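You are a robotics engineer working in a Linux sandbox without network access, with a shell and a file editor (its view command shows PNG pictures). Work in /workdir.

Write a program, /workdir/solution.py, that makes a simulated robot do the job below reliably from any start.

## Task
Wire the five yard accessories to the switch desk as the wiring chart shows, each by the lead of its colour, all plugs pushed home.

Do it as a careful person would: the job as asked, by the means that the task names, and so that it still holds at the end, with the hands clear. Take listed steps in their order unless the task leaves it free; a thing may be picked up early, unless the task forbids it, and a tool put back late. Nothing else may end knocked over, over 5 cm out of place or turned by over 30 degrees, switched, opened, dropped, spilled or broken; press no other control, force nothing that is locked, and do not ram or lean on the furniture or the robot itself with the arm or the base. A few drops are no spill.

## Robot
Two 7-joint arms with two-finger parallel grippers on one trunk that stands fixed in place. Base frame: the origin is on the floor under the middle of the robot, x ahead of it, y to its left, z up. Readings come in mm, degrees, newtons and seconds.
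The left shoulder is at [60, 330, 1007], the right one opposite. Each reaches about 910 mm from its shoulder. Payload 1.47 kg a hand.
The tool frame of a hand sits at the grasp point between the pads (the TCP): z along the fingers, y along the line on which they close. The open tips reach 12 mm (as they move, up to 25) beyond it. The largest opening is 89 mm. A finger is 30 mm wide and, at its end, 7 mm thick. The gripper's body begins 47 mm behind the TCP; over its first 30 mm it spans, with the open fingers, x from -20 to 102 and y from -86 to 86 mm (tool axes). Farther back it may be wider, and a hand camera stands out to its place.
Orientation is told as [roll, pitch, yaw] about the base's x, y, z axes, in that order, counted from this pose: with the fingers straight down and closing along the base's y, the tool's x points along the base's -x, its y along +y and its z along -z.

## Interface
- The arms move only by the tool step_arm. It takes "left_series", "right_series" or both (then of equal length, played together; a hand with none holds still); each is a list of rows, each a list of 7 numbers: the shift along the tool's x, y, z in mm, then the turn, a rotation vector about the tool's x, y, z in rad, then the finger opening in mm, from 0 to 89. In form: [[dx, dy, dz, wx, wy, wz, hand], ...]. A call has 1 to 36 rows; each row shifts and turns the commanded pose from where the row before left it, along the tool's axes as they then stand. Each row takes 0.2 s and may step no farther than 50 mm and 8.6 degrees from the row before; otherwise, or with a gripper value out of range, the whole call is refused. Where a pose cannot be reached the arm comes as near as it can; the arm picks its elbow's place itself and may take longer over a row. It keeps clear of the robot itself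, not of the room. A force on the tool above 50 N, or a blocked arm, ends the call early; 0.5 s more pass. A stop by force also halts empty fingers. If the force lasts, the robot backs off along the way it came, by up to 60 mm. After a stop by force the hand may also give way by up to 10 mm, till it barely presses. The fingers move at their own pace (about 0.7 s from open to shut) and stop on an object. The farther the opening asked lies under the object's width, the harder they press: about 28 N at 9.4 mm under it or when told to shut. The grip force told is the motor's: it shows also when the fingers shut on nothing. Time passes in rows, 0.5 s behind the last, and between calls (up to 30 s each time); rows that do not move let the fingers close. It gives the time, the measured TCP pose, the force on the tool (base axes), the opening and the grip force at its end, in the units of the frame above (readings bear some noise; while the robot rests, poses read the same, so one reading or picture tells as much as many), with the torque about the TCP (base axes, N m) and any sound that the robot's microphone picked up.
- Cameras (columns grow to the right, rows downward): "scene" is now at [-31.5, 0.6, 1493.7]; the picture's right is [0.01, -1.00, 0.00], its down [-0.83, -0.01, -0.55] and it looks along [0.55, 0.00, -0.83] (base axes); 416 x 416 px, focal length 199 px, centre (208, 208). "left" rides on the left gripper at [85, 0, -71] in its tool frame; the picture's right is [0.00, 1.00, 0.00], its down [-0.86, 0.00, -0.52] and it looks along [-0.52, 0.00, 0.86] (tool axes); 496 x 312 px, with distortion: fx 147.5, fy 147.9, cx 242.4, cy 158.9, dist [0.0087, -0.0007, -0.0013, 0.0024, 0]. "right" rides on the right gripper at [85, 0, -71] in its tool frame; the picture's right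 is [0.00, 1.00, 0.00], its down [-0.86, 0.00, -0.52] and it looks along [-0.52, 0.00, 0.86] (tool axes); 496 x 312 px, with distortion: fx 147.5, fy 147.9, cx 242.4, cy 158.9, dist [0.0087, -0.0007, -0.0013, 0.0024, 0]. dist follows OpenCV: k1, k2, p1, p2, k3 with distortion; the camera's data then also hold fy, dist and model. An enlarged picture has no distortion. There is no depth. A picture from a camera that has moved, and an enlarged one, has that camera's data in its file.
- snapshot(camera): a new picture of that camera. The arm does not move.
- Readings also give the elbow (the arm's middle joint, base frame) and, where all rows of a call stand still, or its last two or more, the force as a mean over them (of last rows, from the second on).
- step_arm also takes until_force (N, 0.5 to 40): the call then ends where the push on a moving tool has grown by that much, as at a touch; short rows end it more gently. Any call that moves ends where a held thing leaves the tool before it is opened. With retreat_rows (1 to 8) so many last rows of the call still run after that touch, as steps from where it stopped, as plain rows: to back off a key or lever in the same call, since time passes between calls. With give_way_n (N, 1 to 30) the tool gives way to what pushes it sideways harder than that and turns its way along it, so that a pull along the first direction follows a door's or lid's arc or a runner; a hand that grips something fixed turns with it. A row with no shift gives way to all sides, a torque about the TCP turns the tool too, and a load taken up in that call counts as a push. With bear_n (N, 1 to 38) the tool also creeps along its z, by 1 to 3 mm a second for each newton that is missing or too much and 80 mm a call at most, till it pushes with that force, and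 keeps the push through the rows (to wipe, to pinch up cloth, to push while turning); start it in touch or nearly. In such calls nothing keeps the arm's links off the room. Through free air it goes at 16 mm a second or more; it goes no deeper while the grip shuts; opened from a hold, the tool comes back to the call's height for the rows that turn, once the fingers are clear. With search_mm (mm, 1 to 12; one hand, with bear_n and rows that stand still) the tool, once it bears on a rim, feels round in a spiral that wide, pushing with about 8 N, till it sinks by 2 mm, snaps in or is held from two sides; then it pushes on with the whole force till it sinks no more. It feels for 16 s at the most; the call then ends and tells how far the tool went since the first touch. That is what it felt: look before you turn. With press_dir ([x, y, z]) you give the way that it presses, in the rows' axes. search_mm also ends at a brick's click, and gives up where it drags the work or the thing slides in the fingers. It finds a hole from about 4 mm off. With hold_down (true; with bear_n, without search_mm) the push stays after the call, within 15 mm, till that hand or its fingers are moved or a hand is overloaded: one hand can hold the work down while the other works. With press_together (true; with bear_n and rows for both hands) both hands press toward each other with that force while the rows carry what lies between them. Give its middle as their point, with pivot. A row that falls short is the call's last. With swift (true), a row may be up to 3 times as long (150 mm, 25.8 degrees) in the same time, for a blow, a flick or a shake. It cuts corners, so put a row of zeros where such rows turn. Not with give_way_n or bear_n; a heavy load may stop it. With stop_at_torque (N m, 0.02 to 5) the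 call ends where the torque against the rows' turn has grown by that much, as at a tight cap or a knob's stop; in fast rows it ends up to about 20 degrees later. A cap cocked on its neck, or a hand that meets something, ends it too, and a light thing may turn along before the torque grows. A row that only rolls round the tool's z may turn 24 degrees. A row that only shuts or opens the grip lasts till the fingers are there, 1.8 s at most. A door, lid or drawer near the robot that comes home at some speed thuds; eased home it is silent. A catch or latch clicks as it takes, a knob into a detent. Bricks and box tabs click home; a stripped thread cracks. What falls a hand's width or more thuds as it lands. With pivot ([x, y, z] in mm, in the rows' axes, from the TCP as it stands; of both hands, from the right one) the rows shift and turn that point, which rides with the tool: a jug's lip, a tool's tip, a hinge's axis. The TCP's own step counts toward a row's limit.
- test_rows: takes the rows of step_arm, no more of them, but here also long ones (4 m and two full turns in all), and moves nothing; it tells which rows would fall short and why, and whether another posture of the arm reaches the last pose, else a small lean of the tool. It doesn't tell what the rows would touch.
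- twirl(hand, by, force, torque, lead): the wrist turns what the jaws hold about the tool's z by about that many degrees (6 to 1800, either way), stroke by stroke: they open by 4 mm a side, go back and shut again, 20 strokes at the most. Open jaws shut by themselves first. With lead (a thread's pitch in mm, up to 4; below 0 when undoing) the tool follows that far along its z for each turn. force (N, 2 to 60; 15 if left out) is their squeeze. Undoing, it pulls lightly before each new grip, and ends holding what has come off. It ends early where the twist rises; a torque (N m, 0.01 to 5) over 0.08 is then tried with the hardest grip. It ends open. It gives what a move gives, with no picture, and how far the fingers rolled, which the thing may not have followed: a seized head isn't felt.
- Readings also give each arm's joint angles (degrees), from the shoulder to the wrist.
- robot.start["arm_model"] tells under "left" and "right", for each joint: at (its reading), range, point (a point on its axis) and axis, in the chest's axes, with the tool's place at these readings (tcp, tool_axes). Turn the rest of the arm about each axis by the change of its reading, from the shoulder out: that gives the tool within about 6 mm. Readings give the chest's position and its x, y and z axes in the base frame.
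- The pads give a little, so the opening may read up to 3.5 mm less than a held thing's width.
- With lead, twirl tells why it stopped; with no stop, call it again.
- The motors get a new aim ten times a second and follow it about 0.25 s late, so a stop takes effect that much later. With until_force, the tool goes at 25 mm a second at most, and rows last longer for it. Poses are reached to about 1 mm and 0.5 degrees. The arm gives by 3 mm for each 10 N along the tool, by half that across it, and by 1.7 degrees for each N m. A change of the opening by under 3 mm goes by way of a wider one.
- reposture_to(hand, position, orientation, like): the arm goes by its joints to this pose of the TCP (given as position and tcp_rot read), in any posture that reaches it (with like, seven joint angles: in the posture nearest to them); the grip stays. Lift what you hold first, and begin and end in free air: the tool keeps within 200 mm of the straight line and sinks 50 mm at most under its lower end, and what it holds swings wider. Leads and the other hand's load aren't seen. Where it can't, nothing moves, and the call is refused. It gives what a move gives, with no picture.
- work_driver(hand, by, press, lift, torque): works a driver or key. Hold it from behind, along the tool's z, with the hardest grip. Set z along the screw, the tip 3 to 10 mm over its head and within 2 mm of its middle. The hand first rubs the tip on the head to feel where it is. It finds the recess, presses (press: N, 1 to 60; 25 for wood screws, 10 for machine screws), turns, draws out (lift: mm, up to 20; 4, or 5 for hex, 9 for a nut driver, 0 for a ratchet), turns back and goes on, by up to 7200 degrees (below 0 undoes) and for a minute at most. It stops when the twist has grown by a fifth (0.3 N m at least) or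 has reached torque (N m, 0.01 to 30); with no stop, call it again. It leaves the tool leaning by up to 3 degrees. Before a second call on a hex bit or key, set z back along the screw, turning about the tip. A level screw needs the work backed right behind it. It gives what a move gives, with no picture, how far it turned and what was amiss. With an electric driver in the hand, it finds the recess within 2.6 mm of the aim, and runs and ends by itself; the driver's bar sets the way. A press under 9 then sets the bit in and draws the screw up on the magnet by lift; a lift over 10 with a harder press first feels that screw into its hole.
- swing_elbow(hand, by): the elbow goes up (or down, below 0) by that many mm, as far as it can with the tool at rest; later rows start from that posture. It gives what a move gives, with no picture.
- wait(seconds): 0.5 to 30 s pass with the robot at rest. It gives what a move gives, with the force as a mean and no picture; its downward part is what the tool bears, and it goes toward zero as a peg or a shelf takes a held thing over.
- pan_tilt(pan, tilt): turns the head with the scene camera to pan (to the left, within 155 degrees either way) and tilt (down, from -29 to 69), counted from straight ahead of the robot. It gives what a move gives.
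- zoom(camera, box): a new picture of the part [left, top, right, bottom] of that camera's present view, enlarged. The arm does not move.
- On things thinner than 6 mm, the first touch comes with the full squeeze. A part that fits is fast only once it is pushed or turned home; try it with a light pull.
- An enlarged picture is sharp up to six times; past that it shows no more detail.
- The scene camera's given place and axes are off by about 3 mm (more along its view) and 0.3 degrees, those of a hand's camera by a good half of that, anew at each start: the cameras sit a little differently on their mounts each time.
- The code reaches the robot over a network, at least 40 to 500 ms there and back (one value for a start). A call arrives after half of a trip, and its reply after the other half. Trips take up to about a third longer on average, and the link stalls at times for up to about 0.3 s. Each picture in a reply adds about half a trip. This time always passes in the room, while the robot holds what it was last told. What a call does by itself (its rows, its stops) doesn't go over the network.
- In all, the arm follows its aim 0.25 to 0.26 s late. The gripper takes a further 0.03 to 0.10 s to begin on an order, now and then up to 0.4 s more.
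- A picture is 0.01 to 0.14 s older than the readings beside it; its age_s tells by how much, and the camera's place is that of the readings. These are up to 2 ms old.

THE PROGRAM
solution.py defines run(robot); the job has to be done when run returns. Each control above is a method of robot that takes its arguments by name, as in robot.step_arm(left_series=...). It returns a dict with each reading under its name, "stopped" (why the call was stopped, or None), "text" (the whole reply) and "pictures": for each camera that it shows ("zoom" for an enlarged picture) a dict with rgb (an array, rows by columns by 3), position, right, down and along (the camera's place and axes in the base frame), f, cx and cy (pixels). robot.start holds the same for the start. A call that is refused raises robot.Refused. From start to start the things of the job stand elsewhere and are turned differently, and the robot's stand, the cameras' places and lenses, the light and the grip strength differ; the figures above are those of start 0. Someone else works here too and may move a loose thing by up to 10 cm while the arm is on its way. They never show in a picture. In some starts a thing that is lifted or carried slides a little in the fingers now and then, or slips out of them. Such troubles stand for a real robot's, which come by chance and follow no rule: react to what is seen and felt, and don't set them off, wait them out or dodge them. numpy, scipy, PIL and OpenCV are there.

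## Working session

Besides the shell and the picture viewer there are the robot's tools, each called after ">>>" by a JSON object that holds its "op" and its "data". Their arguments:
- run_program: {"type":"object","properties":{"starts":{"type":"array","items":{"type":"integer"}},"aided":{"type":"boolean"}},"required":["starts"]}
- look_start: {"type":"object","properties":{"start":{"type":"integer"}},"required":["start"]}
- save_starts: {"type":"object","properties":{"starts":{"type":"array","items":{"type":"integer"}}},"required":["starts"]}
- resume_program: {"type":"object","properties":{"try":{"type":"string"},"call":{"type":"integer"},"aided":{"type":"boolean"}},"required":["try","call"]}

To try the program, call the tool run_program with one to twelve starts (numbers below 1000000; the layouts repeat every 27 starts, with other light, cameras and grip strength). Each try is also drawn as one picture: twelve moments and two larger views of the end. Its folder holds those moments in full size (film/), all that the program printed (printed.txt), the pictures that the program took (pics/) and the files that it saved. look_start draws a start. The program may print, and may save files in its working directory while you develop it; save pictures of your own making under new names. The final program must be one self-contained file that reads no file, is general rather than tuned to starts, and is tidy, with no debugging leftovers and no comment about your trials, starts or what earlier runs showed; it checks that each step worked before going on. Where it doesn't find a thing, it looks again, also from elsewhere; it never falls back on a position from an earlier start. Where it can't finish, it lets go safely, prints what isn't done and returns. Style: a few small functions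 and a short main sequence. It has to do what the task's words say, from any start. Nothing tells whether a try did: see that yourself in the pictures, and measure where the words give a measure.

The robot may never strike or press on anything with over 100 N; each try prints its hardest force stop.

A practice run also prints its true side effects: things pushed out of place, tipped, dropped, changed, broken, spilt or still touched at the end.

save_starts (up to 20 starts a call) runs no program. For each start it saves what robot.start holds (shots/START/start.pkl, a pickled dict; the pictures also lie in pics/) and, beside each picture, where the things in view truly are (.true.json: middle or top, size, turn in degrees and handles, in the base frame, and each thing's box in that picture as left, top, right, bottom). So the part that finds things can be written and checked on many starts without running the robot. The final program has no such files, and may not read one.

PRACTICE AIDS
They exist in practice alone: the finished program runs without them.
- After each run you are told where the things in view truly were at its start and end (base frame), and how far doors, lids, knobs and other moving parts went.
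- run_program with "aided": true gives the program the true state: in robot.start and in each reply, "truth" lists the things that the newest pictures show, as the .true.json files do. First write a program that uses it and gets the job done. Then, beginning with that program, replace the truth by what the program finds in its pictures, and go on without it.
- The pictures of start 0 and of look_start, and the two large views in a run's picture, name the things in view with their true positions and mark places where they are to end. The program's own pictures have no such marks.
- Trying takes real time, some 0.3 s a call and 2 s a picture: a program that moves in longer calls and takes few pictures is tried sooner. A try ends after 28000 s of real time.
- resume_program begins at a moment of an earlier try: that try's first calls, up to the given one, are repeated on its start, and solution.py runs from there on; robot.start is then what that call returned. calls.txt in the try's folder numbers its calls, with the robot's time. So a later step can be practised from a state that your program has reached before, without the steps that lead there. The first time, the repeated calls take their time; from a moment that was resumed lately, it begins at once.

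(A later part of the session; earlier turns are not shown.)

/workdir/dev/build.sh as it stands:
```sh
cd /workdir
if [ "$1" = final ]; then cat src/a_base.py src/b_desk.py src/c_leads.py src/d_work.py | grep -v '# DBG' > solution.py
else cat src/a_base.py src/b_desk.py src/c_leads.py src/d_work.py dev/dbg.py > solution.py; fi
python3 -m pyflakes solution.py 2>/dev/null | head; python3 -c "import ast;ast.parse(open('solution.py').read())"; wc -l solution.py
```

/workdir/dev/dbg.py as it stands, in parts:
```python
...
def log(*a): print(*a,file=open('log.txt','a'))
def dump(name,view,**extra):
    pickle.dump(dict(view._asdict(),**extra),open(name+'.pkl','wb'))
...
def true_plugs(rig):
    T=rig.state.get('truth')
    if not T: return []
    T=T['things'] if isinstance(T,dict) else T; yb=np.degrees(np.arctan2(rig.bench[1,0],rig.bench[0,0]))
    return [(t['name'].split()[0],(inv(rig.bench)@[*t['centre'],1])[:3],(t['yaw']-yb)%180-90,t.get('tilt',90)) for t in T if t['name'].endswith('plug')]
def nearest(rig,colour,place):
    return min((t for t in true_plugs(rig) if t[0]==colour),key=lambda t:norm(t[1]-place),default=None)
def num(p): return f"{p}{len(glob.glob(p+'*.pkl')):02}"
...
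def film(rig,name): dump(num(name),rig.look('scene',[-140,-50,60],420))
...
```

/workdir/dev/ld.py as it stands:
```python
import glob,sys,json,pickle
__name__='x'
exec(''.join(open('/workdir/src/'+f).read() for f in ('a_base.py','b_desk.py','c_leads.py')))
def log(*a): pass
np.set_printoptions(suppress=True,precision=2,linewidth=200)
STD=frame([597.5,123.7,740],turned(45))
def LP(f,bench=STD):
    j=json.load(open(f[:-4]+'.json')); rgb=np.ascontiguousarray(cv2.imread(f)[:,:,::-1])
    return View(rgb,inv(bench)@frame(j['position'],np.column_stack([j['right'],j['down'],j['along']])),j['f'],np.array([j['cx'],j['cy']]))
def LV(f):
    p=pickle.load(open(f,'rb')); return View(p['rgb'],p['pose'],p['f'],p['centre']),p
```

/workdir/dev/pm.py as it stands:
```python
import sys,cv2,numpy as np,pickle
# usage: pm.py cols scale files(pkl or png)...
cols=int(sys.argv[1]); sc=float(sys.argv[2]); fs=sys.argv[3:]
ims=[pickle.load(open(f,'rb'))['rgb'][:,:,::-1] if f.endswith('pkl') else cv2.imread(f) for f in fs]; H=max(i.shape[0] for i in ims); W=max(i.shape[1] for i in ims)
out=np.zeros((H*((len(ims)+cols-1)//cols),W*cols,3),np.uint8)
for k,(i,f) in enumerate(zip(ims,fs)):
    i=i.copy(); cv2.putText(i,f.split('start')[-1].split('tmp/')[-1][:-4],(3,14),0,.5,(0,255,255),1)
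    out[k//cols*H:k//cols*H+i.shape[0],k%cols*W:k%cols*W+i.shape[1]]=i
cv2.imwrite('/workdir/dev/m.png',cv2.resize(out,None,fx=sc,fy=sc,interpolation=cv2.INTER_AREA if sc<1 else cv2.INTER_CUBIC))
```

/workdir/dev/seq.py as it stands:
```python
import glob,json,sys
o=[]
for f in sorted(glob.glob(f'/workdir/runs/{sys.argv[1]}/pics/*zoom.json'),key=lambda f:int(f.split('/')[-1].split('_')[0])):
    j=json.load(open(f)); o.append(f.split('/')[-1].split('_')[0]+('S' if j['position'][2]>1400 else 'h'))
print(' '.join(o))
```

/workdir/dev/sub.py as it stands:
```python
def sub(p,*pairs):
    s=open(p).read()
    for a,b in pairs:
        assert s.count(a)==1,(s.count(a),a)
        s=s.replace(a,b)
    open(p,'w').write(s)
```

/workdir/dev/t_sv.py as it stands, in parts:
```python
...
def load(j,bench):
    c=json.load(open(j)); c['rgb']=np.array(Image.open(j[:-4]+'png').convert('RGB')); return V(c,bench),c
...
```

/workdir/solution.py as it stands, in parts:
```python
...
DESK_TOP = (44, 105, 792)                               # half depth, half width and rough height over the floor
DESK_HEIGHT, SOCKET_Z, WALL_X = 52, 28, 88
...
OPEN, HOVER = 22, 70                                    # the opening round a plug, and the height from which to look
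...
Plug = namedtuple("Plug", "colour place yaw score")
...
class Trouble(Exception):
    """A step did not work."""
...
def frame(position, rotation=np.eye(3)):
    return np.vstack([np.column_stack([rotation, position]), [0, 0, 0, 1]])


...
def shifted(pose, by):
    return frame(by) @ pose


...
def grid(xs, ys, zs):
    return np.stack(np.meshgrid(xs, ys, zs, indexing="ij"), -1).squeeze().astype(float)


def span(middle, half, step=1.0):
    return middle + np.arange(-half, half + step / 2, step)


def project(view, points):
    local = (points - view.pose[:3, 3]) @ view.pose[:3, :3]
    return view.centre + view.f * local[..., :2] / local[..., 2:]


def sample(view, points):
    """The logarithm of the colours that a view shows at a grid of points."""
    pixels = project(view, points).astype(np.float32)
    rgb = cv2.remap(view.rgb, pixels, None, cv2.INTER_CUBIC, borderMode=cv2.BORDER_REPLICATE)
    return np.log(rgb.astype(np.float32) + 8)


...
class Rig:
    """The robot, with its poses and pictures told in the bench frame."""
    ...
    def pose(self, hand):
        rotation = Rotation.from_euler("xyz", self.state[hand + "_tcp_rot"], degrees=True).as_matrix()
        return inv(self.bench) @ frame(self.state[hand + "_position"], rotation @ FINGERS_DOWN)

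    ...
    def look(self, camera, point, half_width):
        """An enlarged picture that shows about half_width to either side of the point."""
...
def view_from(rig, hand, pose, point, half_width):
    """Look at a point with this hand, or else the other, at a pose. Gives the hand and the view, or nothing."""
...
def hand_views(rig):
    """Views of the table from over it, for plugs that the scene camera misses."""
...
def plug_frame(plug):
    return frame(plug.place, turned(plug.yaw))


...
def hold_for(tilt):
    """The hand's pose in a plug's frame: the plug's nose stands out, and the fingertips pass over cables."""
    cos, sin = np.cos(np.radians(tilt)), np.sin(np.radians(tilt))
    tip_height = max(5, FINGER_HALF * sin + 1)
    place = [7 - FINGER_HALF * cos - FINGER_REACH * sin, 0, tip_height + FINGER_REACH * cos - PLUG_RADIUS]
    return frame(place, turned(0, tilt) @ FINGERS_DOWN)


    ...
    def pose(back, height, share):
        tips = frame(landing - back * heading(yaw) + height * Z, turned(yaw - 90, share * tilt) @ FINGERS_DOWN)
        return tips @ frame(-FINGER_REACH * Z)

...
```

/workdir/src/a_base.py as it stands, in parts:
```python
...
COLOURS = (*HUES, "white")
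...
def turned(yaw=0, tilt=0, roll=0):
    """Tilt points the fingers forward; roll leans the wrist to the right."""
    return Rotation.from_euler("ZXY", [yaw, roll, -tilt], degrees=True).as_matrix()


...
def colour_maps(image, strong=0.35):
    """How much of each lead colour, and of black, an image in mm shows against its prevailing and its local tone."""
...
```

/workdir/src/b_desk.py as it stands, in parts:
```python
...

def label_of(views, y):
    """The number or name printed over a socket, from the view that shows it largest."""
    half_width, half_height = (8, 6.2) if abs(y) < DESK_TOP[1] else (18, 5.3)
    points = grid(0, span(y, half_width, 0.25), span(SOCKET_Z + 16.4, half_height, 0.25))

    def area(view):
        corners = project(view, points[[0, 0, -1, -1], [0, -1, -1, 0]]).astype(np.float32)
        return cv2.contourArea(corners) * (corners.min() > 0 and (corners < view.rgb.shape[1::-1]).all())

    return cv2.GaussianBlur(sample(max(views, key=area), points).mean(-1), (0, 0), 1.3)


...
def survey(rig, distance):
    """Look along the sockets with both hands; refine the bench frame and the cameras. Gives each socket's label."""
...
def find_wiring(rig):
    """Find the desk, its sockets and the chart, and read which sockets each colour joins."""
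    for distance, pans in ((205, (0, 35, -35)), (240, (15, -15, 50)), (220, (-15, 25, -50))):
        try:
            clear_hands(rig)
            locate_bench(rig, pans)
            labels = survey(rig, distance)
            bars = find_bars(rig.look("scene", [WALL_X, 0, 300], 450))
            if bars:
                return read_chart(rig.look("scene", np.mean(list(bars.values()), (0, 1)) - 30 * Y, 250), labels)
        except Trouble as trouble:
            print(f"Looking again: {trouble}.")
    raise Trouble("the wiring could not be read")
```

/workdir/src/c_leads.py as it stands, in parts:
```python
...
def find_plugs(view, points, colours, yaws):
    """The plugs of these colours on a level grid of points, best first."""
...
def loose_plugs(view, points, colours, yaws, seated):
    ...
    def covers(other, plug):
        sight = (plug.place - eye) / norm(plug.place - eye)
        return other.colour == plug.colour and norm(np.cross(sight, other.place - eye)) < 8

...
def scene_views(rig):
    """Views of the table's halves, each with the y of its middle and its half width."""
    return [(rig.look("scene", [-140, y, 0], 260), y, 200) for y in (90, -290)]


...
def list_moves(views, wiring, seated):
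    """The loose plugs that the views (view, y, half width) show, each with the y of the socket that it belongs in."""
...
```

View /workdir/dev/m.png

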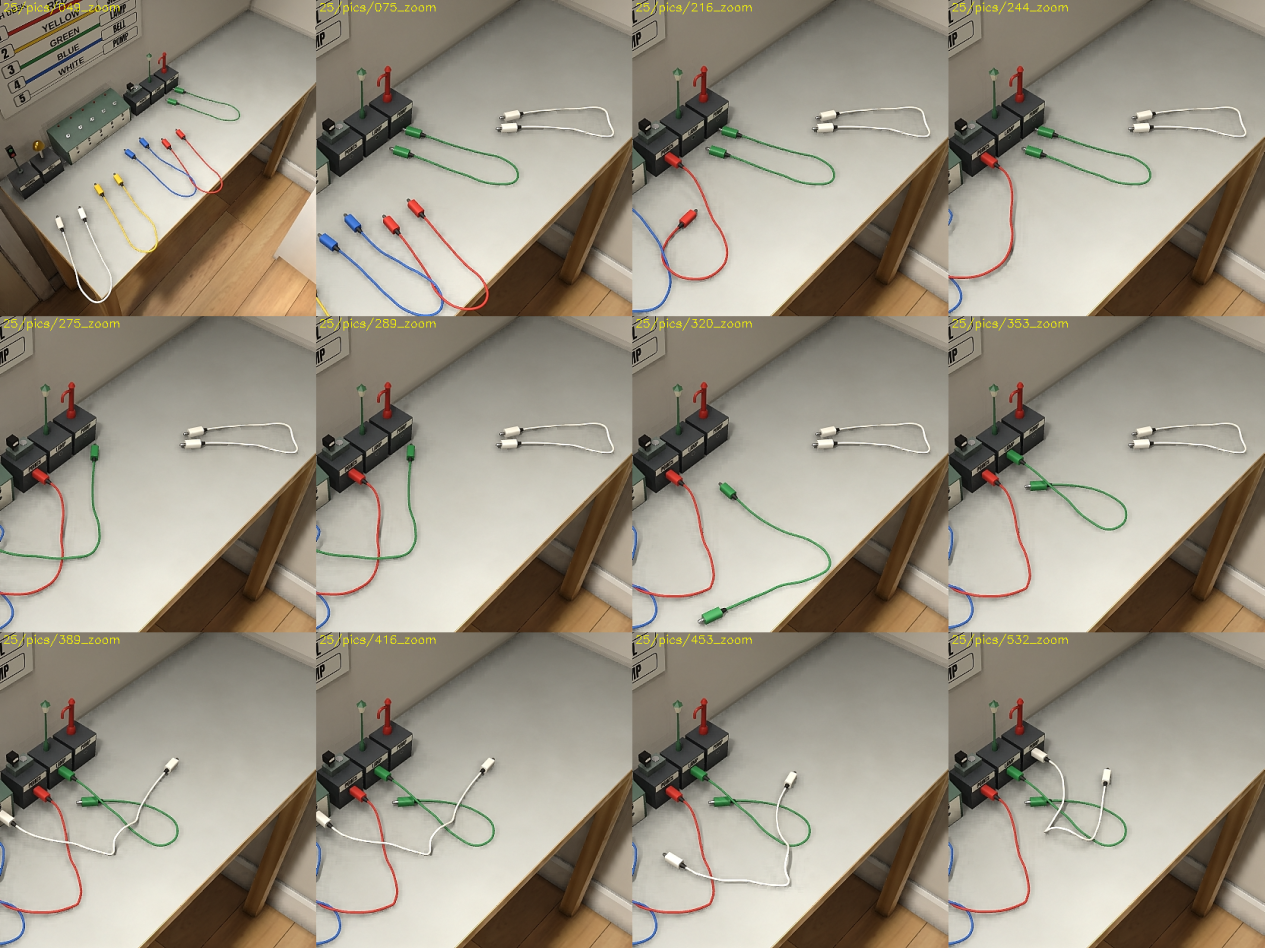

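```bash
cd /workdir; a=runs/035_start25/pics; python3 dev/pm.py 4 0.64 $a/{080,082,253,255,280,282,284,308,324,327,329,331,395,397,399,401,403,405,411,442}_zoom.png
```

```text
(no output)
```

View /workdir/dev/m.png

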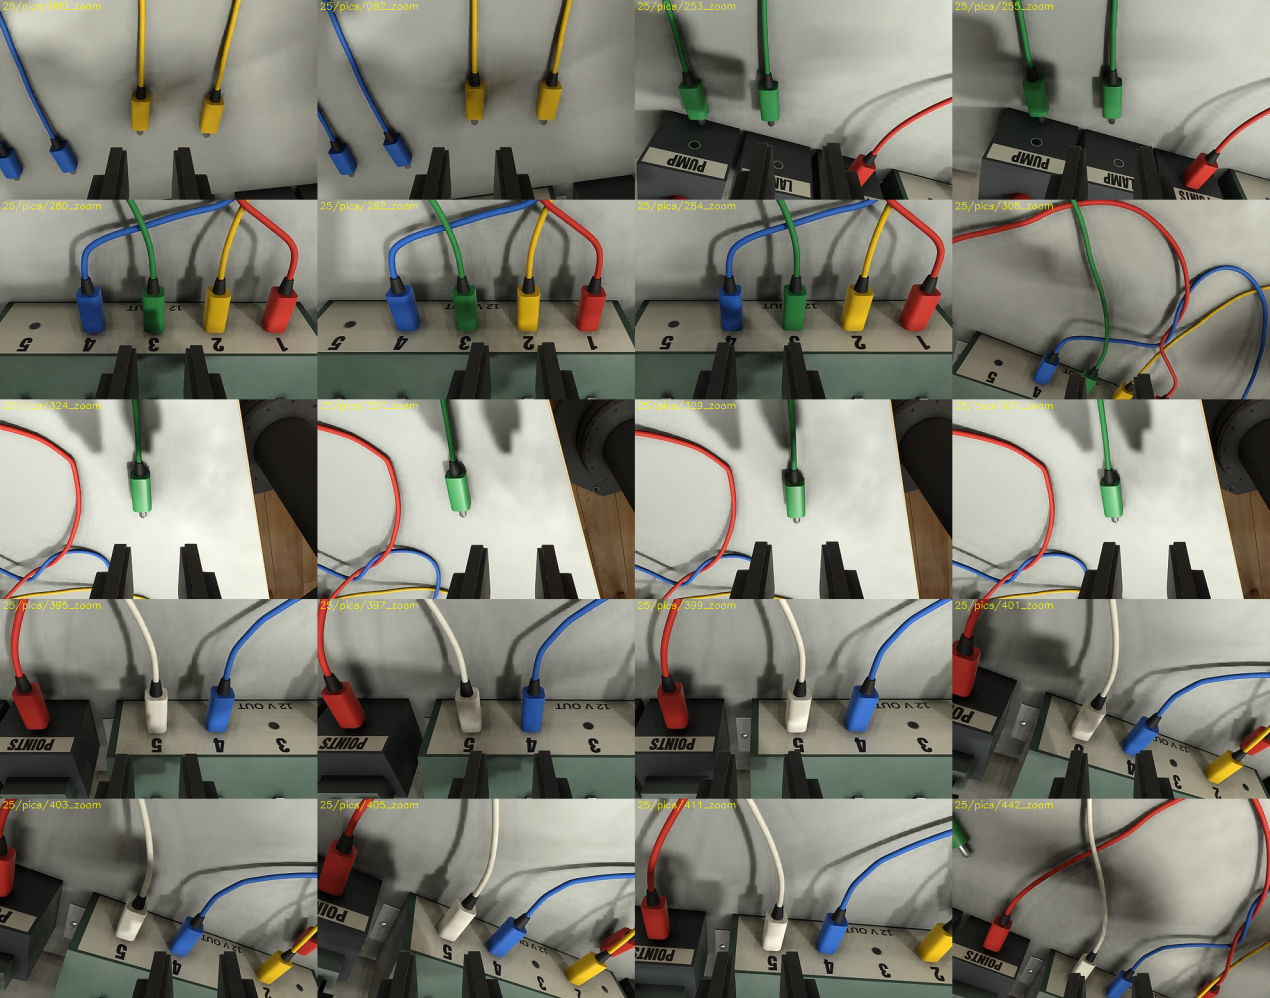

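```bash
cd /workdir; cat > /tmp/e.py <<'E'
exec(open('dev/sub.py').read())
sub('src/b_desk.py',('''def label_of(views, y):
    """The number or name printed over a socket, from the view that shows it largest."""
    half_width, half_height = (8, 6.2) if abs(y) < DESK_TOP[1] else (18, 5.3)
    points = grid(0, span(y, half_width, 0.25), span(SOCKET_Z + 16.4, half_height, 0.25))

    def area(view):
        corners = project(view, points[[0, 0, -1, -1], [0, -1, -1, 0]]).astype(np.float32)
        return cv2.contourArea(corners) * (corners.min() > 0 and (corners < view.rgb.shape[1::-1]).all())

    return cv2.GaussianBlur(sample(max(views, key=area), points).mean(-1), (0, 0), 1.3)
''','''def label_grid(y, margin=0):
    half_width, half_height = (8, 6.2) if abs(y) < DESK_TOP[1] else (18, 5.3)
    return grid(0, span(y, half_width + margin, 0.25), span(SOCKET_Z + 16.4, half_height + margin, 0.25))


def label_of(views, y):
    """The number or name printed over a socket, from the view that shows it largest."""
    def area(view):
        corners = project(view, label_grid(y)[[0, 0, -1, -1], [0, -1, -1, 0]]).astype(np.float32)
        return cv2.contourArea(corners) * (corners.min() > 0 and (corners < view.rgb.shape[1::-1]).all())

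    return cv2.GaussianBlur(sample(max(views, key=area), label_grid(y)).mean(-1), (0, 0), 1.3)


def align_scene(rig, labels):
    """Correct the scene camera's mount, so that it shows the labels where the hands' cameras did."""
    view = rig.look("scene", [0, np.mean(list(labels)), SOCKET_Z], 300)
    match = np.mean([cv2.matchTemplate(sample(view, label_grid(y, 30)).mean(-1), label, cv2.TM_CCOEFF_NORMED)
                     for y, label in labels.items()], 0)
    error = grid(0, span(0, 30, 0.25), span(0, 30, 0.25)).reshape(-1, 3)[match.argmax()]
    log("align", error, match.max().round(2), np.where(norm(grid(0, span(0, 30, 0.25), span(0, 30, 0.25)) - error, axis=-1) > 6, match, 0).max().round(2))  # DBG
    if match.max() < 0.3:
        raise Trouble("the scene camera did not show the labels")
    rig.mount_error["scene"] = rig.mount_error["scene"] @ frame(-error @ view.pose[:3, :3] * [1, 1, 0])
'''),('''            labels = survey(rig, distance)
''','''            labels = survey(rig, distance)
            align_scene(rig, labels)
'''))
sub('src/c_leads.py',('other.place - eye)) < 8','other.place - eye)) < 12'))
E
python3 /tmp/e.py; bash dev/build.sh
cat > dev/x7.py <<'E'
def run(robot):
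    rig=Rig(robot); wiring=find_wiring(rig); log({c:np.round(y).tolist() for c,y in wiring.items()})
    for name in ('aligned','raw'):
        moves=list_moves(scene_views(rig),wiring,{})
        E=np.array([(p.place-nearest(rig,p.colour,p.place)[1])[:2] for p,y in moves])
        log(name,len(moves),'mean',E.mean(0),'max',norm(E,axis=1).max().round(1))
        rig.mount_error['scene']=np.eye(4)
E
cat dev/x7.py >> solution.py
```

```text
1109 solution.py
```

>>> {"op": "run_program", "data": {"starts": [25,20,16,18,8,21], "aided": true}}

```text
start 25: the program ran to its end; ended at 75 s after 41 calls; force stops 0; side effects: none; picture: runs/036_start25/film.png
truly, at the start (base frame, mm): red lead middle [502.0, -118.0, 744.0]; red plug middle [581.0, -43.0, 746.0], turned 122.0 degrees; red plug middle [612.0, -82.0, 746.0], turned 122.0 degrees; yellow lead middle [367.0, 40.0, 743.0]; yellow plug middle [447.0, 121.0, 746.0], turned 122.0 degrees; yellow plug middle [475.0, 77.0, 746.0], turned 122.0 degrees; green lead middle [710.0, -178.0, 743.0]; green plug middle [734.0, -67.0, 746.0], turned 155.0 degrees; green plug middle [781.0, -90.0, 746.0], turned 155.0 degrees; blue lead middle [488.0, -44.0, 744.0]; blue plug middle [551.0, 51.0, 746.0], turned 136.0 degrees; blue plug middle [586.0, 15.0, 746.0], turned 125.0 degrees; white lead middle [274.0, 131.0, 742.0]; white plug middle [363.0, 201.0, 746.0], turned 115.0 degrees; white plug middle [385.0, 154.0, 746.0], turned 115.0 degrees; door lever middle [361.0, 519.0, 1021.0], turned to -0.0 degrees (shut 0.0, open 40.0)
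truly, at the end (base frame, mm): red lead middle [502.0, -118.0, 744.0]; red plug middle [581.0, -43.0, 746.0], turned 122.0 degrees; red plug middle [612.0, -82.0, 746.0], turned 122.0 degrees; yellow lead middle [367.0, 40.0, 743.0]; yellow plug middle [447.0, 121.0, 746.0], turned 122.0 degrees; yellow plug middle [475.0, 77.0, 746.0], turned 122.0 degrees; green lead middle [710.0, -178.0, 743.0]; green plug middle [734.0, -67.0, 746.0], turned 155.0 degrees; green plug middle [781.0, -90.0, 746.0], turned 155.0 degrees; blue lead middle [488.0, -44.0, 744.0]; blue plug middle [551.0, 51.0, 746.0], turned 136.0 degrees; blue plug middle [586.0, 15.0, 746.0], turned 125.0 degrees; white lead middle [274.0, 131.0, 742.0]; white plug middle [363.0, 201.0, 746.0], turned 115.0 degrees; white plug middle [385.0, 154.0, 746.0], turned 115.0 degrees; door lever middle [361.0, 519.0, 1021.0], turned to -0.0 degrees (shut 0.0, open 40.0)
truly, parts that move: door lever turns from 0 (shut) to 40 (open) degrees: -0 at the start, -0 to -0 on the way, -0 at the end

start 20: the program ran to its end; ended at 95 s after 42 calls; force stops 0; side effects: none; picture: runs/036_start20/film.png
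truly, at the start (base frame, mm): red lead middle [290.0, -342.0, 743.0]; red plug middle [403.0, -356.0, 746.0], turned 70.0 degrees; red plug middle [385.0, -405.0, 746.0], turned 70.0 degrees; yellow lead middle [338.0, -128.0, 743.0]; yellow plug middle [454.0, -108.0, 746.0], turned 76.0 degrees; yellow plug middle [441.0, -159.0, 746.0], turned 76.0 degrees; green lead middle [300.0, -510.0, 743.0]; green plug middle [409.0, -475.0, 746.0], turned 94.0 degrees; green plug middle [413.0, -527.0, 746.0], turned 94.0 degrees; blue lead middle [378.0, -313.0, 743.0]; blue plug middle [485.0, -312.0, 746.0], turned 89.0 degrees; blue plug middle [484.0, -364.0, 746.0], turned 89.0 degrees; white lead middle [273.0, -73.0, 743.0]; white plug middle [379.0, -33.0, 746.0], turned 97.0 degrees; white plug middle [386.0, -84.0, 746.0], turned 97.0 degrees; door lever middle [622.0, 212.0, 1021.0], turned to -0.0 degrees (shut 0.0, open 40.0)
truly, at the end (base frame, mm): red lead middle [290.0, -342.0, 743.0]; red plug middle [403.0, -356.0, 746.0], turned 70.0 degrees; red plug middle [385.0, -405.0, 746.0], turned 70.0 degrees; yellow lead middle [338.0, -128.0, 743.0]; yellow plug middle [454.0, -108.0, 746.0], turned 76.0 degrees; yellow plug middle [441.0, -159.0, 746.0], turned 76.0 degrees; green lead middle [300.0, -510.0, 743.0]; green plug middle [409.0, -475.0, 746.0], turned 94.0 degrees; green plug middle [413.0, -527.0, 746.0], turned 94.0 degrees; blue lead middle [378.0, -313.0, 743.0]; blue plug middle [485.0, -312.0, 746.0], turned 89.0 degrees; blue plug middle [484.0, -364.0, 746.0], turned 89.0 degrees; white lead middle [273.0, -73.0, 743.0]; white plug middle [379.0, -33.0, 746.0], turned 97.0 degrees; white plug middle [386.0, -84.0, 746.0],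 turned 97.0 degrees
truly, parts that move: door lever turns from 0 (shut) to 40 (open) degrees: -0 at the start, -0 to -0 on the way, -0 at the end

start 16: the program ran to its end; ended at 89 s after 43 calls; force stops 0; side effects: none; picture: runs/036_start16/film.png
truly, at the start (base frame, mm): red lead middle [584.0, -1.0, 745.0]; red plug middle [627.0, 103.0, 746.0], turned 138.0 degrees; red plug middle [671.0, 74.0, 747.0], turned 142.0 degrees; yellow lead middle [405.0, 229.0, 743.0]; yellow plug middle [473.0, 320.0, 746.0], turned 130.0 degrees; yellow plug middle [506.0, 280.0, 746.0], turned 130.0 degrees; green lead middle [606.0, -9.0, 743.0]; green plug middle [705.0, 47.0, 746.0], turned 106.0 degrees; green plug middle [720.0, -3.0, 746.0], turned 106.0 degrees; blue lead middle [537.0, 97.0, 743.0]; blue plug middle [560.0, 209.0, 746.0], turned 155.0 degrees; blue plug middle [607.0, 187.0, 746.0], turned 155.0 degrees; white lead middle [336.0, 283.0, 743.0]; white plug middle [387.0, 385.0, 746.0], turned 140.0 degrees; white plug middle [427.0, 351.0, 746.0], turned 140.0 degrees; door lever middle [361.0, 660.0, 1021.0], turned to -0.0 degrees (shut 0.0, open 40.0)
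truly, at the end (base frame, mm): red lead middle [584.0, -1.0, 745.0]; red plug middle [627.0, 103.0, 746.0], turned 138.0 degrees; red plug middle [671.0, 74.0, 747.0], turned 142.0 degrees; yellow lead middle [405.0, 229.0, 743.0]; yellow plug middle [473.0, 320.0, 746.0], turned 130.0 degrees; yellow plug middle [506.0, 280.0, 746.0], turned 130.0 degrees; green lead middle [606.0, -9.0, 743.0]; green plug middle [705.0, 47.0, 746.0], turned 106.0 degrees; green plug middle [720.0, -3.0, 746.0], turned 106.0 degrees; blue lead middle [537.0, 97.0, 743.0]; blue plug middle [560.0, 209.0, 746.0], turned 155.0 degrees; blue plug middle [607.0, 187.0, 746.0], turned 155.0 degrees; white lead middle [336.0, 283.0, 743.0]; white plug middle [387.0, 385.0, 746.0], turned 140.0 degrees; white plug middle [427.0, 351.0, 746.0], turned 140.0 degrees; door lever middle [361.0, 660.0, 1021.0], turned to -0.0 degrees (shut 0.0, open 40.0)
truly, parts that move: door lever turns from 0 (shut) to 40 (open) degrees: -0 at the start, -0 to -0 on the way, -0 at the end

start 18: the program ran to its end; ended at 71 s after 42 calls; force stops 0; side effects: none; picture: runs/036_start18/film.png
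truly, at the start (base frame, mm): red lead middle [526.0, -97.0, 744.0]; red plug middle [628.0, -37.0, 747.0], turned 114.0 degrees; red plug middle [635.0, -89.0, 746.0], turned 106.0 degrees; yellow lead middle [431.0, 8.0, 743.0]; yellow plug middle [435.0, 122.0, 746.0], turned 165.0 degrees; yellow plug middle [485.0, 109.0, 746.0], turned 165.0 degrees; green lead middle [735.0, -236.0, 743.0]; green plug middle [732.0, -122.0, 746.0], turned 168.0 degrees; green plug middle [783.0, -133.0, 746.0], turned 168.0 degrees; blue lead middle [516.0, -65.0, 743.0]; blue plug middle [567.0, 36.0, 746.0], turned 139.0 degrees; blue plug middle [607.0, 4.0, 746.0], turned 140.0 degrees; white lead middle [391.0, 99.0, 743.0]; white plug middle [400.0, 211.0, 746.0], turned 166.0 degrees; white plug middle [450.0, 198.0, 746.0], turned 166.0 degrees; door lever middle [361.0, 519.0, 1021.0], turned to -0.0 degrees (shut 0.0, open 40.0)
truly, at the end (base frame, mm): red lead middle [526.0, -97.0, 744.0]; red plug middle [628.0, -37.0, 747.0], turned 114.0 degrees; red plug middle [635.0, -89.0, 746.0], turned 106.0 degrees; yellow lead middle [431.0, 8.0, 743.0]; yellow plug middle [435.0, 122.0, 746.0], turned 165.0 degrees; yellow plug middle [485.0, 109.0, 746.0], turned 165.0 degrees; green lead middle [735.0, -236.0, 743.0]; green plug middle [732.0, -122.0, 746.0], turned 168.0 degrees; green plug middle [783.0, -133.0, 746.0], turned 168.0 degrees; blue lead middle [516.0, -65.0, 743.0]; blue plug middle [567.0, 36.0, 746.0], turned 139.0 degrees; blue plug middle [607.0, 4.0, 746.0], turned 140.0 degrees; white lead middle [391.0, 99.0, 743.0]; white plug middle [400.0, 211.0, 746.0], turned 166.0 degrees; white plug middle [450.0, 198.0, 746.0], turned 166.0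 degrees; door lever middle [361.0, 519.0, 1021.0], turned to -0.0 degrees (shut 0.0, open 40.0)
truly, parts that move: door lever turns from 0 (shut) to 40 (open) degrees: -0 at the start, -0 to -0 on the way, -0 at the end

start 8: the program ran to its end; ended at 73 s after 42 calls; force stops 0; side effects: none; picture: runs/036_start8/film.png
truly, at the start (base frame, mm): red lead middle [541.0, -156.0, 743.0]; red plug middle [589.0, -52.0, 746.0], turned 142.0 degrees; red plug middle [630.0, -85.0, 746.0], turned 142.0 degrees; yellow lead middle [442.0, 80.0, 743.0]; yellow plug middle [508.0, 172.0, 746.0], turned 132.0 degrees; yellow plug middle [543.0, 133.0, 746.0], turned 132.0 degrees; green lead middle [671.0, -269.0, 743.0]; green plug middle [658.0, -156.0, 746.0], turned 173.0 degrees; green plug middle [709.0, -162.0, 746.0], turned 173.0 degrees; blue lead middle [499.0, -13.0, 743.0]; blue plug middle [555.0, 86.0, 746.0], turned 137.0 degrees; blue plug middle [593.0, 50.0, 746.0], turned 137.0 degrees; white lead middle [372.0, 31.0, 743.0]; white plug middle [418.0, 135.0, 746.0], turned 142.0 degrees; white plug middle [460.0, 104.0, 746.0], turned 141.0 degrees; door lever middle [361.0, 519.0, 1021.0], turned to -0.0 degrees (shut 0.0, open 40.0)
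truly, at the end (base frame, mm): red lead middle [541.0, -156.0, 743.0]; red plug middle [589.0, -52.0, 746.0], turned 142.0 degrees; red plug middle [630.0, -85.0, 746.0], turned 142.0 degrees; yellow lead middle [442.0, 80.0, 743.0]; yellow plug middle [508.0, 172.0, 746.0], turned 132.0 degrees; yellow plug middle [543.0, 133.0, 746.0], turned 132.0 degrees; green lead middle [671.0, -269.0, 743.0]; green plug middle [658.0, -156.0, 746.0], turned 173.0 degrees; green plug middle [709.0, -162.0, 746.0], turned 173.0 degrees; blue lead middle [499.0, -13.0, 743.0]; blue plug middle [555.0, 86.0, 746.0], turned 137.0 degrees; blue plug middle [593.0, 50.0, 746.0], turned 137.0 degrees; white lead middle [372.0, 31.0, 743.0]; white plug middle [418.0, 135.0, 746.0], turned 142.0 degrees; white plug middle [460.0, 104.0, 746.0], turned 141.0 degrees; door lever middle [361.0, 519.0, 1021.0], turned to -0.0 degrees (shut 0.0, open 40.0)
truly, parts that move: door lever turns from 0 (shut) to 40 (open) degrees: -0 at the start, -0 to -0 on the way, -0 at the end

start 21: the program ran to its end; ended at 81 s after 40 calls; force stops 0; side effects: none; picture: runs/036_start21/film.png
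truly, at the start (base frame, mm): red lead middle [577.0, -86.0, 743.0]; red plug middle [591.0, 26.0, 746.0], turned 160.0 degrees; red plug middle [640.0, 8.0, 746.0], turned 160.0 degrees; yellow lead middle [460.0, 78.0, 743.0]; yellow plug middle [465.0, 192.0, 746.0], turned 165.0 degrees; yellow plug middle [514.0, 178.0, 746.0], turned 160.0 degrees; green lead middle [654.0, -142.0, 743.0]; green plug middle [703.0, -39.0, 746.0], turned 141.0 degrees; green plug middle [743.0, -72.0, 746.0], turned 141.0 degrees; blue lead middle [496.0, 32.0, 743.0]; blue plug middle [535.0, 138.0, 747.0], turned 149.0 degrees; blue plug middle [579.0, 110.0, 746.0], turned 146.0 degrees; white lead middle [344.0, 193.0, 743.0]; white plug middle [385.0, 299.0, 746.0], turned 145.0 degrees; white plug middle [428.0, 269.0, 746.0], turned 145.0 degrees; door lever middle [361.0, 589.0, 1021.0], turned to -0.0 degrees (shut 0.0, open 40.0)
truly, at the end (base frame, mm): red lead middle [577.0, -86.0, 743.0]; red plug middle [591.0, 26.0, 746.0], turned 160.0 degrees; red plug middle [640.0, 8.0, 746.0], turned 160.0 degrees; yellow lead middle [460.0, 78.0, 743.0]; yellow plug middle [465.0, 192.0, 746.0], turned 165.0 degrees; yellow plug middle [514.0, 178.0, 746.0], turned 160.0 degrees; green lead middle [654.0, -142.0, 743.0]; green plug middle [703.0, -39.0, 746.0], turned 141.0 degrees; green plug middle [743.0, -72.0, 746.0], turned 141.0 degrees; blue lead middle [496.0, 32.0, 743.0]; blue plug middle [535.0, 138.0, 747.0], turned 149.0 degrees; blue plug middle [579.0, 110.0, 746.0], turned 146.0 degrees; white lead middle [344.0, 193.0, 743.0]; white plug middle [385.0, 299.0, 746.0], turned 145.0 degrees; white plug middle [428.0, 269.0, 746.0], turned 145.0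 degrees; door lever middle [361.0, 589.0, 1021.0], turned to -0.0 degrees (shut 0.0, open 40.0)
truly, parts that move: door lever turns from 0 (shut) to 40 (open) degrees: -0 at the start, -0 to -0 on the way, -0 at the end
```

```bash
cd /workdir; for d in runs/036_*; do echo $d; grep -E '^(align|raw|\{)' $d/log.txt; done
```

```text
runs/036_start16
align [0.  5.8 8.5] 0.62 0.26
{'red': [76.0, -152.0], 'yellow': [212.0, 38.0], 'green': [0.0, -212.0], 'blue': [152.0, -38.0], 'white': [-76.0, -272.0]}
aligned 6 mean [ 2.4 -0. ] max 3.0
raw 7 mean [-24.4   4.5] max 223.3
runs/036_start18
align [ 0.  10.  12.2] 0.63 0.27
{'red': [75.0, -152.0], 'yellow': [211.0, 38.0], 'green': [0.0, -212.0], 'blue': [152.0, -37.0], 'white': [-75.0, -273.0]}
aligned 10 mean [0.4 1.7] max 4.0
raw 10 mean [7.6 4.6] max 11.1
runs/036_start20
align [ 0.  -1.2 11. ] 0.64 0.27
{'red': [76.0, -152.0], 'yellow': [212.0, 38.0], 'green': [0.0, -212.0], 'blue': [152.0, -38.0], 'white': [-76.0, -272.0]}
aligned 10 mean [2.2 2. ] max 3.9
raw 10 mean [ 9.4 -3.9] max 11.5
runs/036_start21
align [0.  6.8 0.5] 0.69 0.26
{'red': [75.0, -153.0], 'yellow': [211.0, 38.0], 'green': [0.0, -213.0], 'blue': [152.0, -38.0], 'white': [-76.0, -273.0]}
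aligned 10 mean [0.3 0.7] max 2.4
raw 10 mean [0.6 6.9] max 9.4
runs/036_start25
align [  0.    9.5 -11.5] 0.65 0.29
{'red': [76.0, -153.0], 'yellow': [212.0, 38.0], 'green': [0.0, -213.0], 'blue': [152.0, -38.0], 'white': [-76.0, -273.0]}
aligned 10 mean [ 0.1 -2. ] max 3.5
raw 10 mean [-6.5 13.8] max 18.6
runs/036_start8
align [ 0.  -0.5 -3.2] 0.68 0.27
{'red': [76.0, -152.0], 'yellow': [212.0, 38.0], 'green': [0.0, -212.0], 'blue': [152.0, -38.0], 'white': [-76.0, -272.0]}
aligned 10 mean [-0.1 -1.5] max 3.4
raw 10 mean [-2.1  0.1] max 4.5
```

```bash
cd /workdir; python3 dev/seq.py 036_start16; f=($(ls runs/036_start16/pics/*zoom.png | tail -4)); python3 dev/pm.py 2 1.4 ${f[0]} ${f[1]}
```

```text
011h 016h 021h 029h 034h 044h 047S 048S 049S 050S 051S 053S 055S
```

View /workdir/dev/m.png

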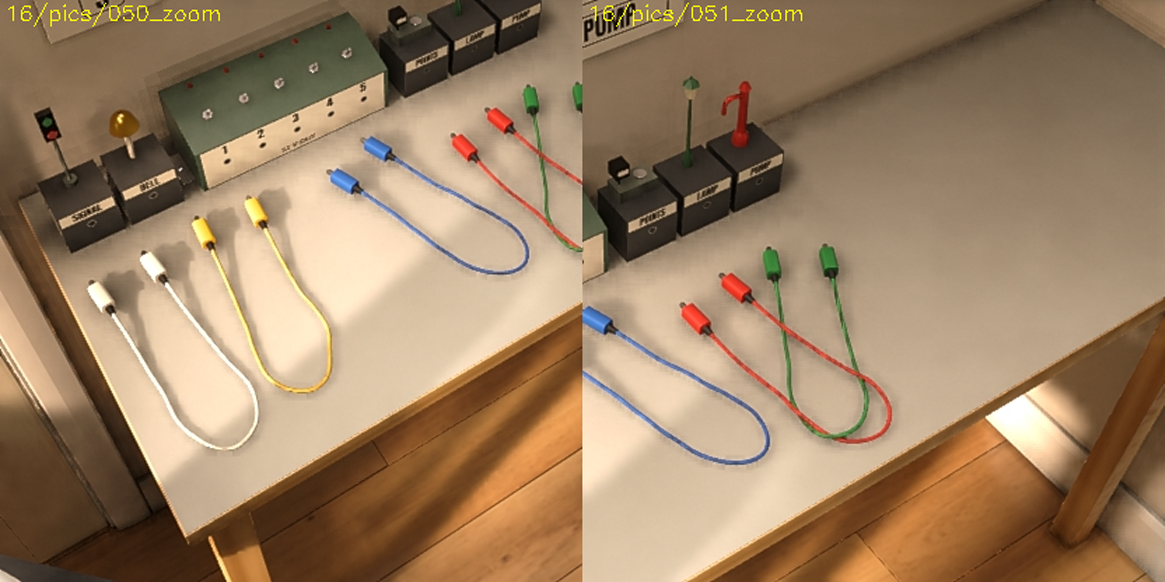

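```bash
cd /workdir; cat > /tmp/t.py <<'E'
exec(open('/workdir/dev/ld.py').read())
B=frame([597.5,265,740],turned(45))
v=LP('runs/036_start16/pics/050_zoom.png',B); P=grid(span(-150,180),span(90,230),6.5)
for q in find_plugs(v,P,COLOURS,range(-180,180,10))[:14]: print(q.colour,q.place[:2],q.yaw,round(q.score,2))
im=sample(v,P); m=colour_maps(im)
g=lambda a:np.repeat((a[...,None]*190+60).clip(0,255),3,2)
cv2.imwrite('dev/m.png',np.vstack([np.hstack([np.clip(np.exp(im)-8,0,255)[...,::-1],g(m['white'])]),np.hstack([g(m['yellow']),g(m['black'])])]).astype(np.uint8))
E
python3 /tmp/t.py
```

```text
blue [-59. -10.] 20.0 1.36
blue [-41. -59.] 20.0 1.36
red [ -86. -134.] 0.0 1.04
white [-255.  290.] 60.0 0.96
white [-287.  256.] -170.0 0.93
white [-57. 235.] 0.0 0.87
white [-235.  253.] -100.0 0.86
white [-53. 186.] 10.0 0.83
white [ 11. 253.] 70.0 0.8
white [-330.  233.] 90.0 0.79
white [-145.  296.] -90.0 0.71
white [-81. 256.] -170.0 0.71
white [-318.  -75.] -80.0 0.69
white [  29. -140.] 170.0 0.69
```

View /workdir/dev/m.png

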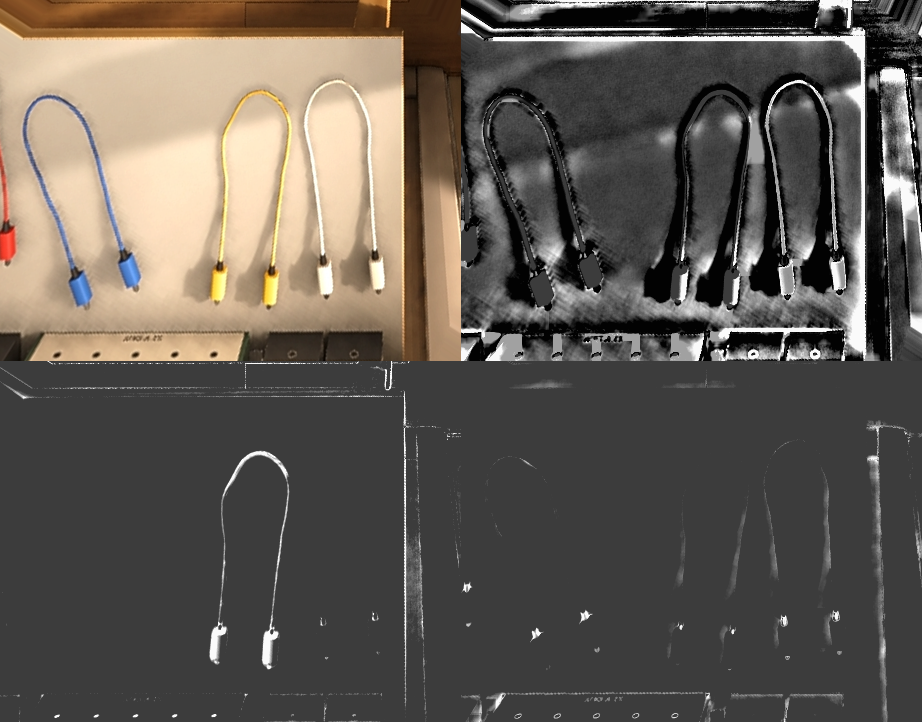

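>>> {"op": "save_starts", "data": {"starts": [100,101,102,103,104,105,106,107,108,109,110,111,112,113,114,115,116,117,118,119]}}

```text
shots/100: start.pkl, pics/000_scene.true.json, pics/000_right.true.json, pics/000_left.true.json
shots/101: start.pkl, pics/000_scene.true.json, pics/000_right.true.json, pics/000_left.true.json
shots/102: start.pkl, pics/000_scene.true.json, pics/000_right.true.json, pics/000_left.true.json
shots/103: start.pkl, pics/000_scene.true.json, pics/000_right.true.json, pics/000_left.true.json
shots/104: start.pkl, pics/000_scene.true.json, pics/000_right.true.json, pics/000_left.true.json
shots/105: start.pkl, pics/000_scene.true.json, pics/000_right.true.json, pics/000_left.true.json
shots/106: start.pkl, pics/000_scene.true.json, pics/000_right.true.json, pics/000_left.true.json
shots/107: start.pkl, pics/000_scene.true.json, pics/000_right.true.json, pics/000_left.true.json
shots/108: start.pkl, pics/000_scene.true.json, pics/000_right.true.json, pics/000_left.true.json
shots/109: start.pkl, pics/000_scene.true.json, pics/000_right.true.json, pics/000_left.true.json
shots/110: start.pkl, pics/000_scene.true.json, pics/000_right.true.json, pics/000_left.true.json
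shots/111: start.pkl, pics/000_scene.true.json, pics/000_right.true.json, pics/000_left.true.json
shots/112: start.pkl, pics/000_scene.true.json, pics/000_right.true.json, pics/000_left.true.json
shots/113: start.pkl, pics/000_scene.true.json, pics/000_right.true.json, pics/000_left.true.json
shots/114: start.pkl, pics/000_scene.true.json, pics/000_right.true.json, pics/000_left.true.json
shots/115: start.pkl, pics/000_scene.true.json, pics/000_right.true.json, pics/000_left.true.json
shots/116: start.pkl, pics/000_scene.true.json, pics/000_right.true.json, pics/000_left.true.json
shots/117: start.pkl, pics/000_scene.true.json, pics/000_right.true.json, pics/000_left.true.json
shots/118: start.pkl, pics/000_scene.true.json, pics/000_right.true.json, pics/000_left.true.json
shots/119: start.pkl, pics/000_scene.true.json, pics/000_right.true.json, pics/000_left.true.json
```

>>> {"op": "save_starts", "data": {"starts": [120,121,122,123,124,125,126,127,128,129,130,131,132,133,134,135,136,137,138,139]}}

```text
shots/120: start.pkl, pics/000_scene.true.json, pics/000_right.true.json, pics/000_left.true.json
shots/121: start.pkl, pics/000_scene.true.json, pics/000_right.true.json, pics/000_left.true.json
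shots/122: start.pkl, pics/000_scene.true.json, pics/000_right.true.json, pics/000_left.true.json
shots/123: start.pkl, pics/000_scene.true.json, pics/000_right.true.json, pics/000_left.true.json
shots/124: start.pkl, pics/000_scene.true.json, pics/000_right.true.json, pics/000_left.true.json
shots/125: start.pkl, pics/000_scene.true.json, pics/000_right.true.json, pics/000_left.true.json
shots/126: start.pkl, pics/000_scene.true.json, pics/000_right.true.json, pics/000_left.true.json
shots/127: start.pkl, pics/000_scene.true.json, pics/000_right.true.json, pics/000_left.true.json
shots/128: start.pkl, pics/000_scene.true.json, pics/000_right.true.json, pics/000_left.true.json
shots/129: start.pkl, pics/000_scene.true.json, pics/000_right.true.json, pics/000_left.true.json
shots/130: start.pkl, pics/000_scene.true.json, pics/000_right.true.json, pics/000_left.true.json
shots/131: start.pkl, pics/000_scene.true.json, pics/000_right.true.json, pics/000_left.true.json
shots/132: start.pkl, pics/000_scene.true.json, pics/000_right.true.json, pics/000_left.true.json
shots/133: start.pkl, pics/000_scene.true.json, pics/000_right.true.json, pics/000_left.true.json
shots/134: start.pkl, pics/000_scene.true.json, pics/000_right.true.json, pics/000_left.true.json
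shots/135: start.pkl, pics/000_scene.true.json, pics/000_right.true.json, pics/000_left.true.json
shots/136: start.pkl, pics/000_scene.true.json, pics/000_right.true.json, pics/000_left.true.json
shots/137: start.pkl, pics/000_scene.true.json, pics/000_right.true.json, pics/000_left.true.json
shots/138: start.pkl, pics/000_scene.true.json, pics/000_right.true.json, pics/000_left.true.json
shots/139: start.pkl, pics/000_scene.true.json, pics/000_right.true.json, pics/000_left.true.json
```

>>> {"op": "save_starts", "data": {"starts": [140,141,142,143,144,145,146,147,148,149,150,151,152,153,154,155,156,157,158,159]}}

```text
shots/140: start.pkl, pics/000_scene.true.json, pics/000_right.true.json, pics/000_left.true.json
shots/141: start.pkl, pics/000_scene.true.json, pics/000_right.true.json, pics/000_left.true.json
shots/142: start.pkl, pics/000_scene.true.json, pics/000_right.true.json, pics/000_left.true.json
shots/143: start.pkl, pics/000_scene.true.json, pics/000_right.true.json, pics/000_left.true.json
shots/144: start.pkl, pics/000_scene.true.json, pics/000_right.true.json, pics/000_left.true.json
shots/145: start.pkl, pics/000_scene.true.json, pics/000_right.true.json, pics/000_left.true.json
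shots/146: start.pkl, pics/000_scene.true.json, pics/000_right.true.json, pics/000_left.true.json
shots/147: start.pkl, pics/000_scene.true.json, pics/000_right.true.json, pics/000_left.true.json
shots/148: start.pkl, pics/000_scene.true.json, pics/000_right.true.json, pics/000_left.true.json
shots/149: start.pkl, pics/000_scene.true.json, pics/000_right.true.json, pics/000_left.true.json
shots/150: start.pkl, pics/000_scene.true.json, pics/000_right.true.json, pics/000_left.true.json
shots/151: start.pkl, pics/000_scene.true.json, pics/000_right.true.json, pics/000_left.true.json
shots/152: start.pkl, pics/000_scene.true.json, pics/000_right.true.json, pics/000_left.true.json
shots/153: start.pkl, pics/000_scene.true.json, pics/000_right.true.json, pics/000_left.true.json
shots/154: start.pkl, pics/000_scene.true.json, pics/000_right.true.json, pics/000_left.true.json
shots/155: start.pkl, pics/000_scene.true.json, pics/000_right.true.json, pics/000_left.true.json
shots/156: start.pkl, pics/000_scene.true.json, pics/000_right.true.json, pics/000_left.true.json
shots/157: start.pkl, pics/000_scene.true.json, pics/000_right.true.json, pics/000_left.true.json
shots/158: start.pkl, pics/000_scene.true.json, pics/000_right.true.json, pics/000_left.true.json
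shots/159: start.pkl, pics/000_scene.true.json, pics/000_right.true.json, pics/000_left.true.json
```

```bash
cd /workdir; cat > dev/light.py <<'E'
import json,cv2,numpy as np,sys
ims=[]
for s in map(int,sys.argv[1:]):
    d=f'shots/{s}/pics/000_scene'; im=cv2.imread(d+'.png'); j=json.load(open(d+'.json')); T=json.load(open(d+'.true.json')); T=T['things'] if isinstance(T,dict) else T
    c=np.mean([t['centre'] for t in T if 'plug' in t['name'] or 'lead' in t['name']] or [[520,30,746]],0)-j['position']
    u=int(j['cx']+j['f']*(c@j['right'])/(c@j['along'])); v=int(j['cy']+j['f']*(c@j['down'])/(c@j['along']))
    i=cv2.resize(im[v-48:v+37,u-64:u+64],(128,85)); cv2.putText(i,str(s),(2,10),0,.38,(0,255,255),1); ims.append(i)
ims+=[ims[0]*0]*(-len(ims)%10)
cv2.imwrite('dev/m.png',np.vstack([np.hstack(ims[k:k+10]) for k in range(0,len(ims),10)]))
E
python3 dev/light.py $(seq 100 159)
```

```text
(no output)
```

View /workdir/dev/m.png

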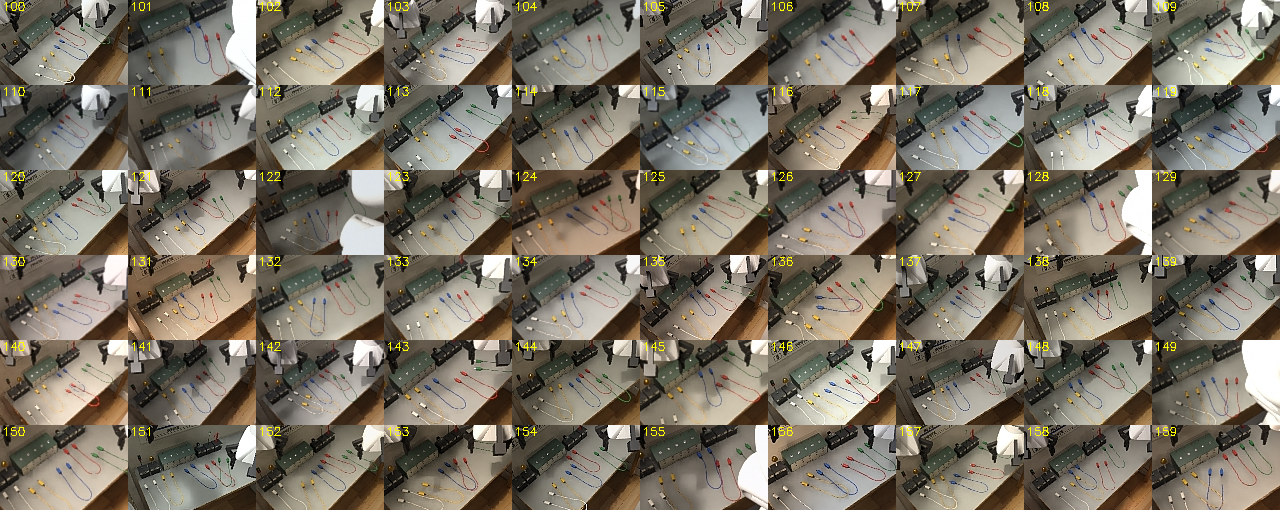

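```bash
cd /workdir; sed -i 's/if match.max() < 0.3:/if match.max() < 0.4:/' src/b_desk.py; bash dev/build.sh
cat > dev/x8.py <<'E'
def run(robot):
    rig=Rig(robot); wiring=find_wiring(rig); log({c:np.round(y).tolist() for c,y in wiring.items()})
    film(rig,'all'); T=true_plugs(rig)
    for v,y,h in scene_views(rig)+hand_views(rig): dump(num('scan'),v,y=y,half=h,truth=T,t=0)
    for c,k in (('white',0),('white',1),('yellow',0),('green',0)):
        ts=[t for t in T if t[0]==c]
        if len(ts)<=k: continue
        p=Plug(c,ts[k][1]*[1,1,0]+[2,-2,6.5],ts[k][2]+3,0)
        for h,v in view_from(rig,'left',shifted(plug_frame(p)@hold_for(8),HOVER*Z),p.place,110): dump(num('sight'),v,plug=tuple(p),truth=T)
E
cat dev/x8.py >> solution.py
```

```text
1109 solution.py
```

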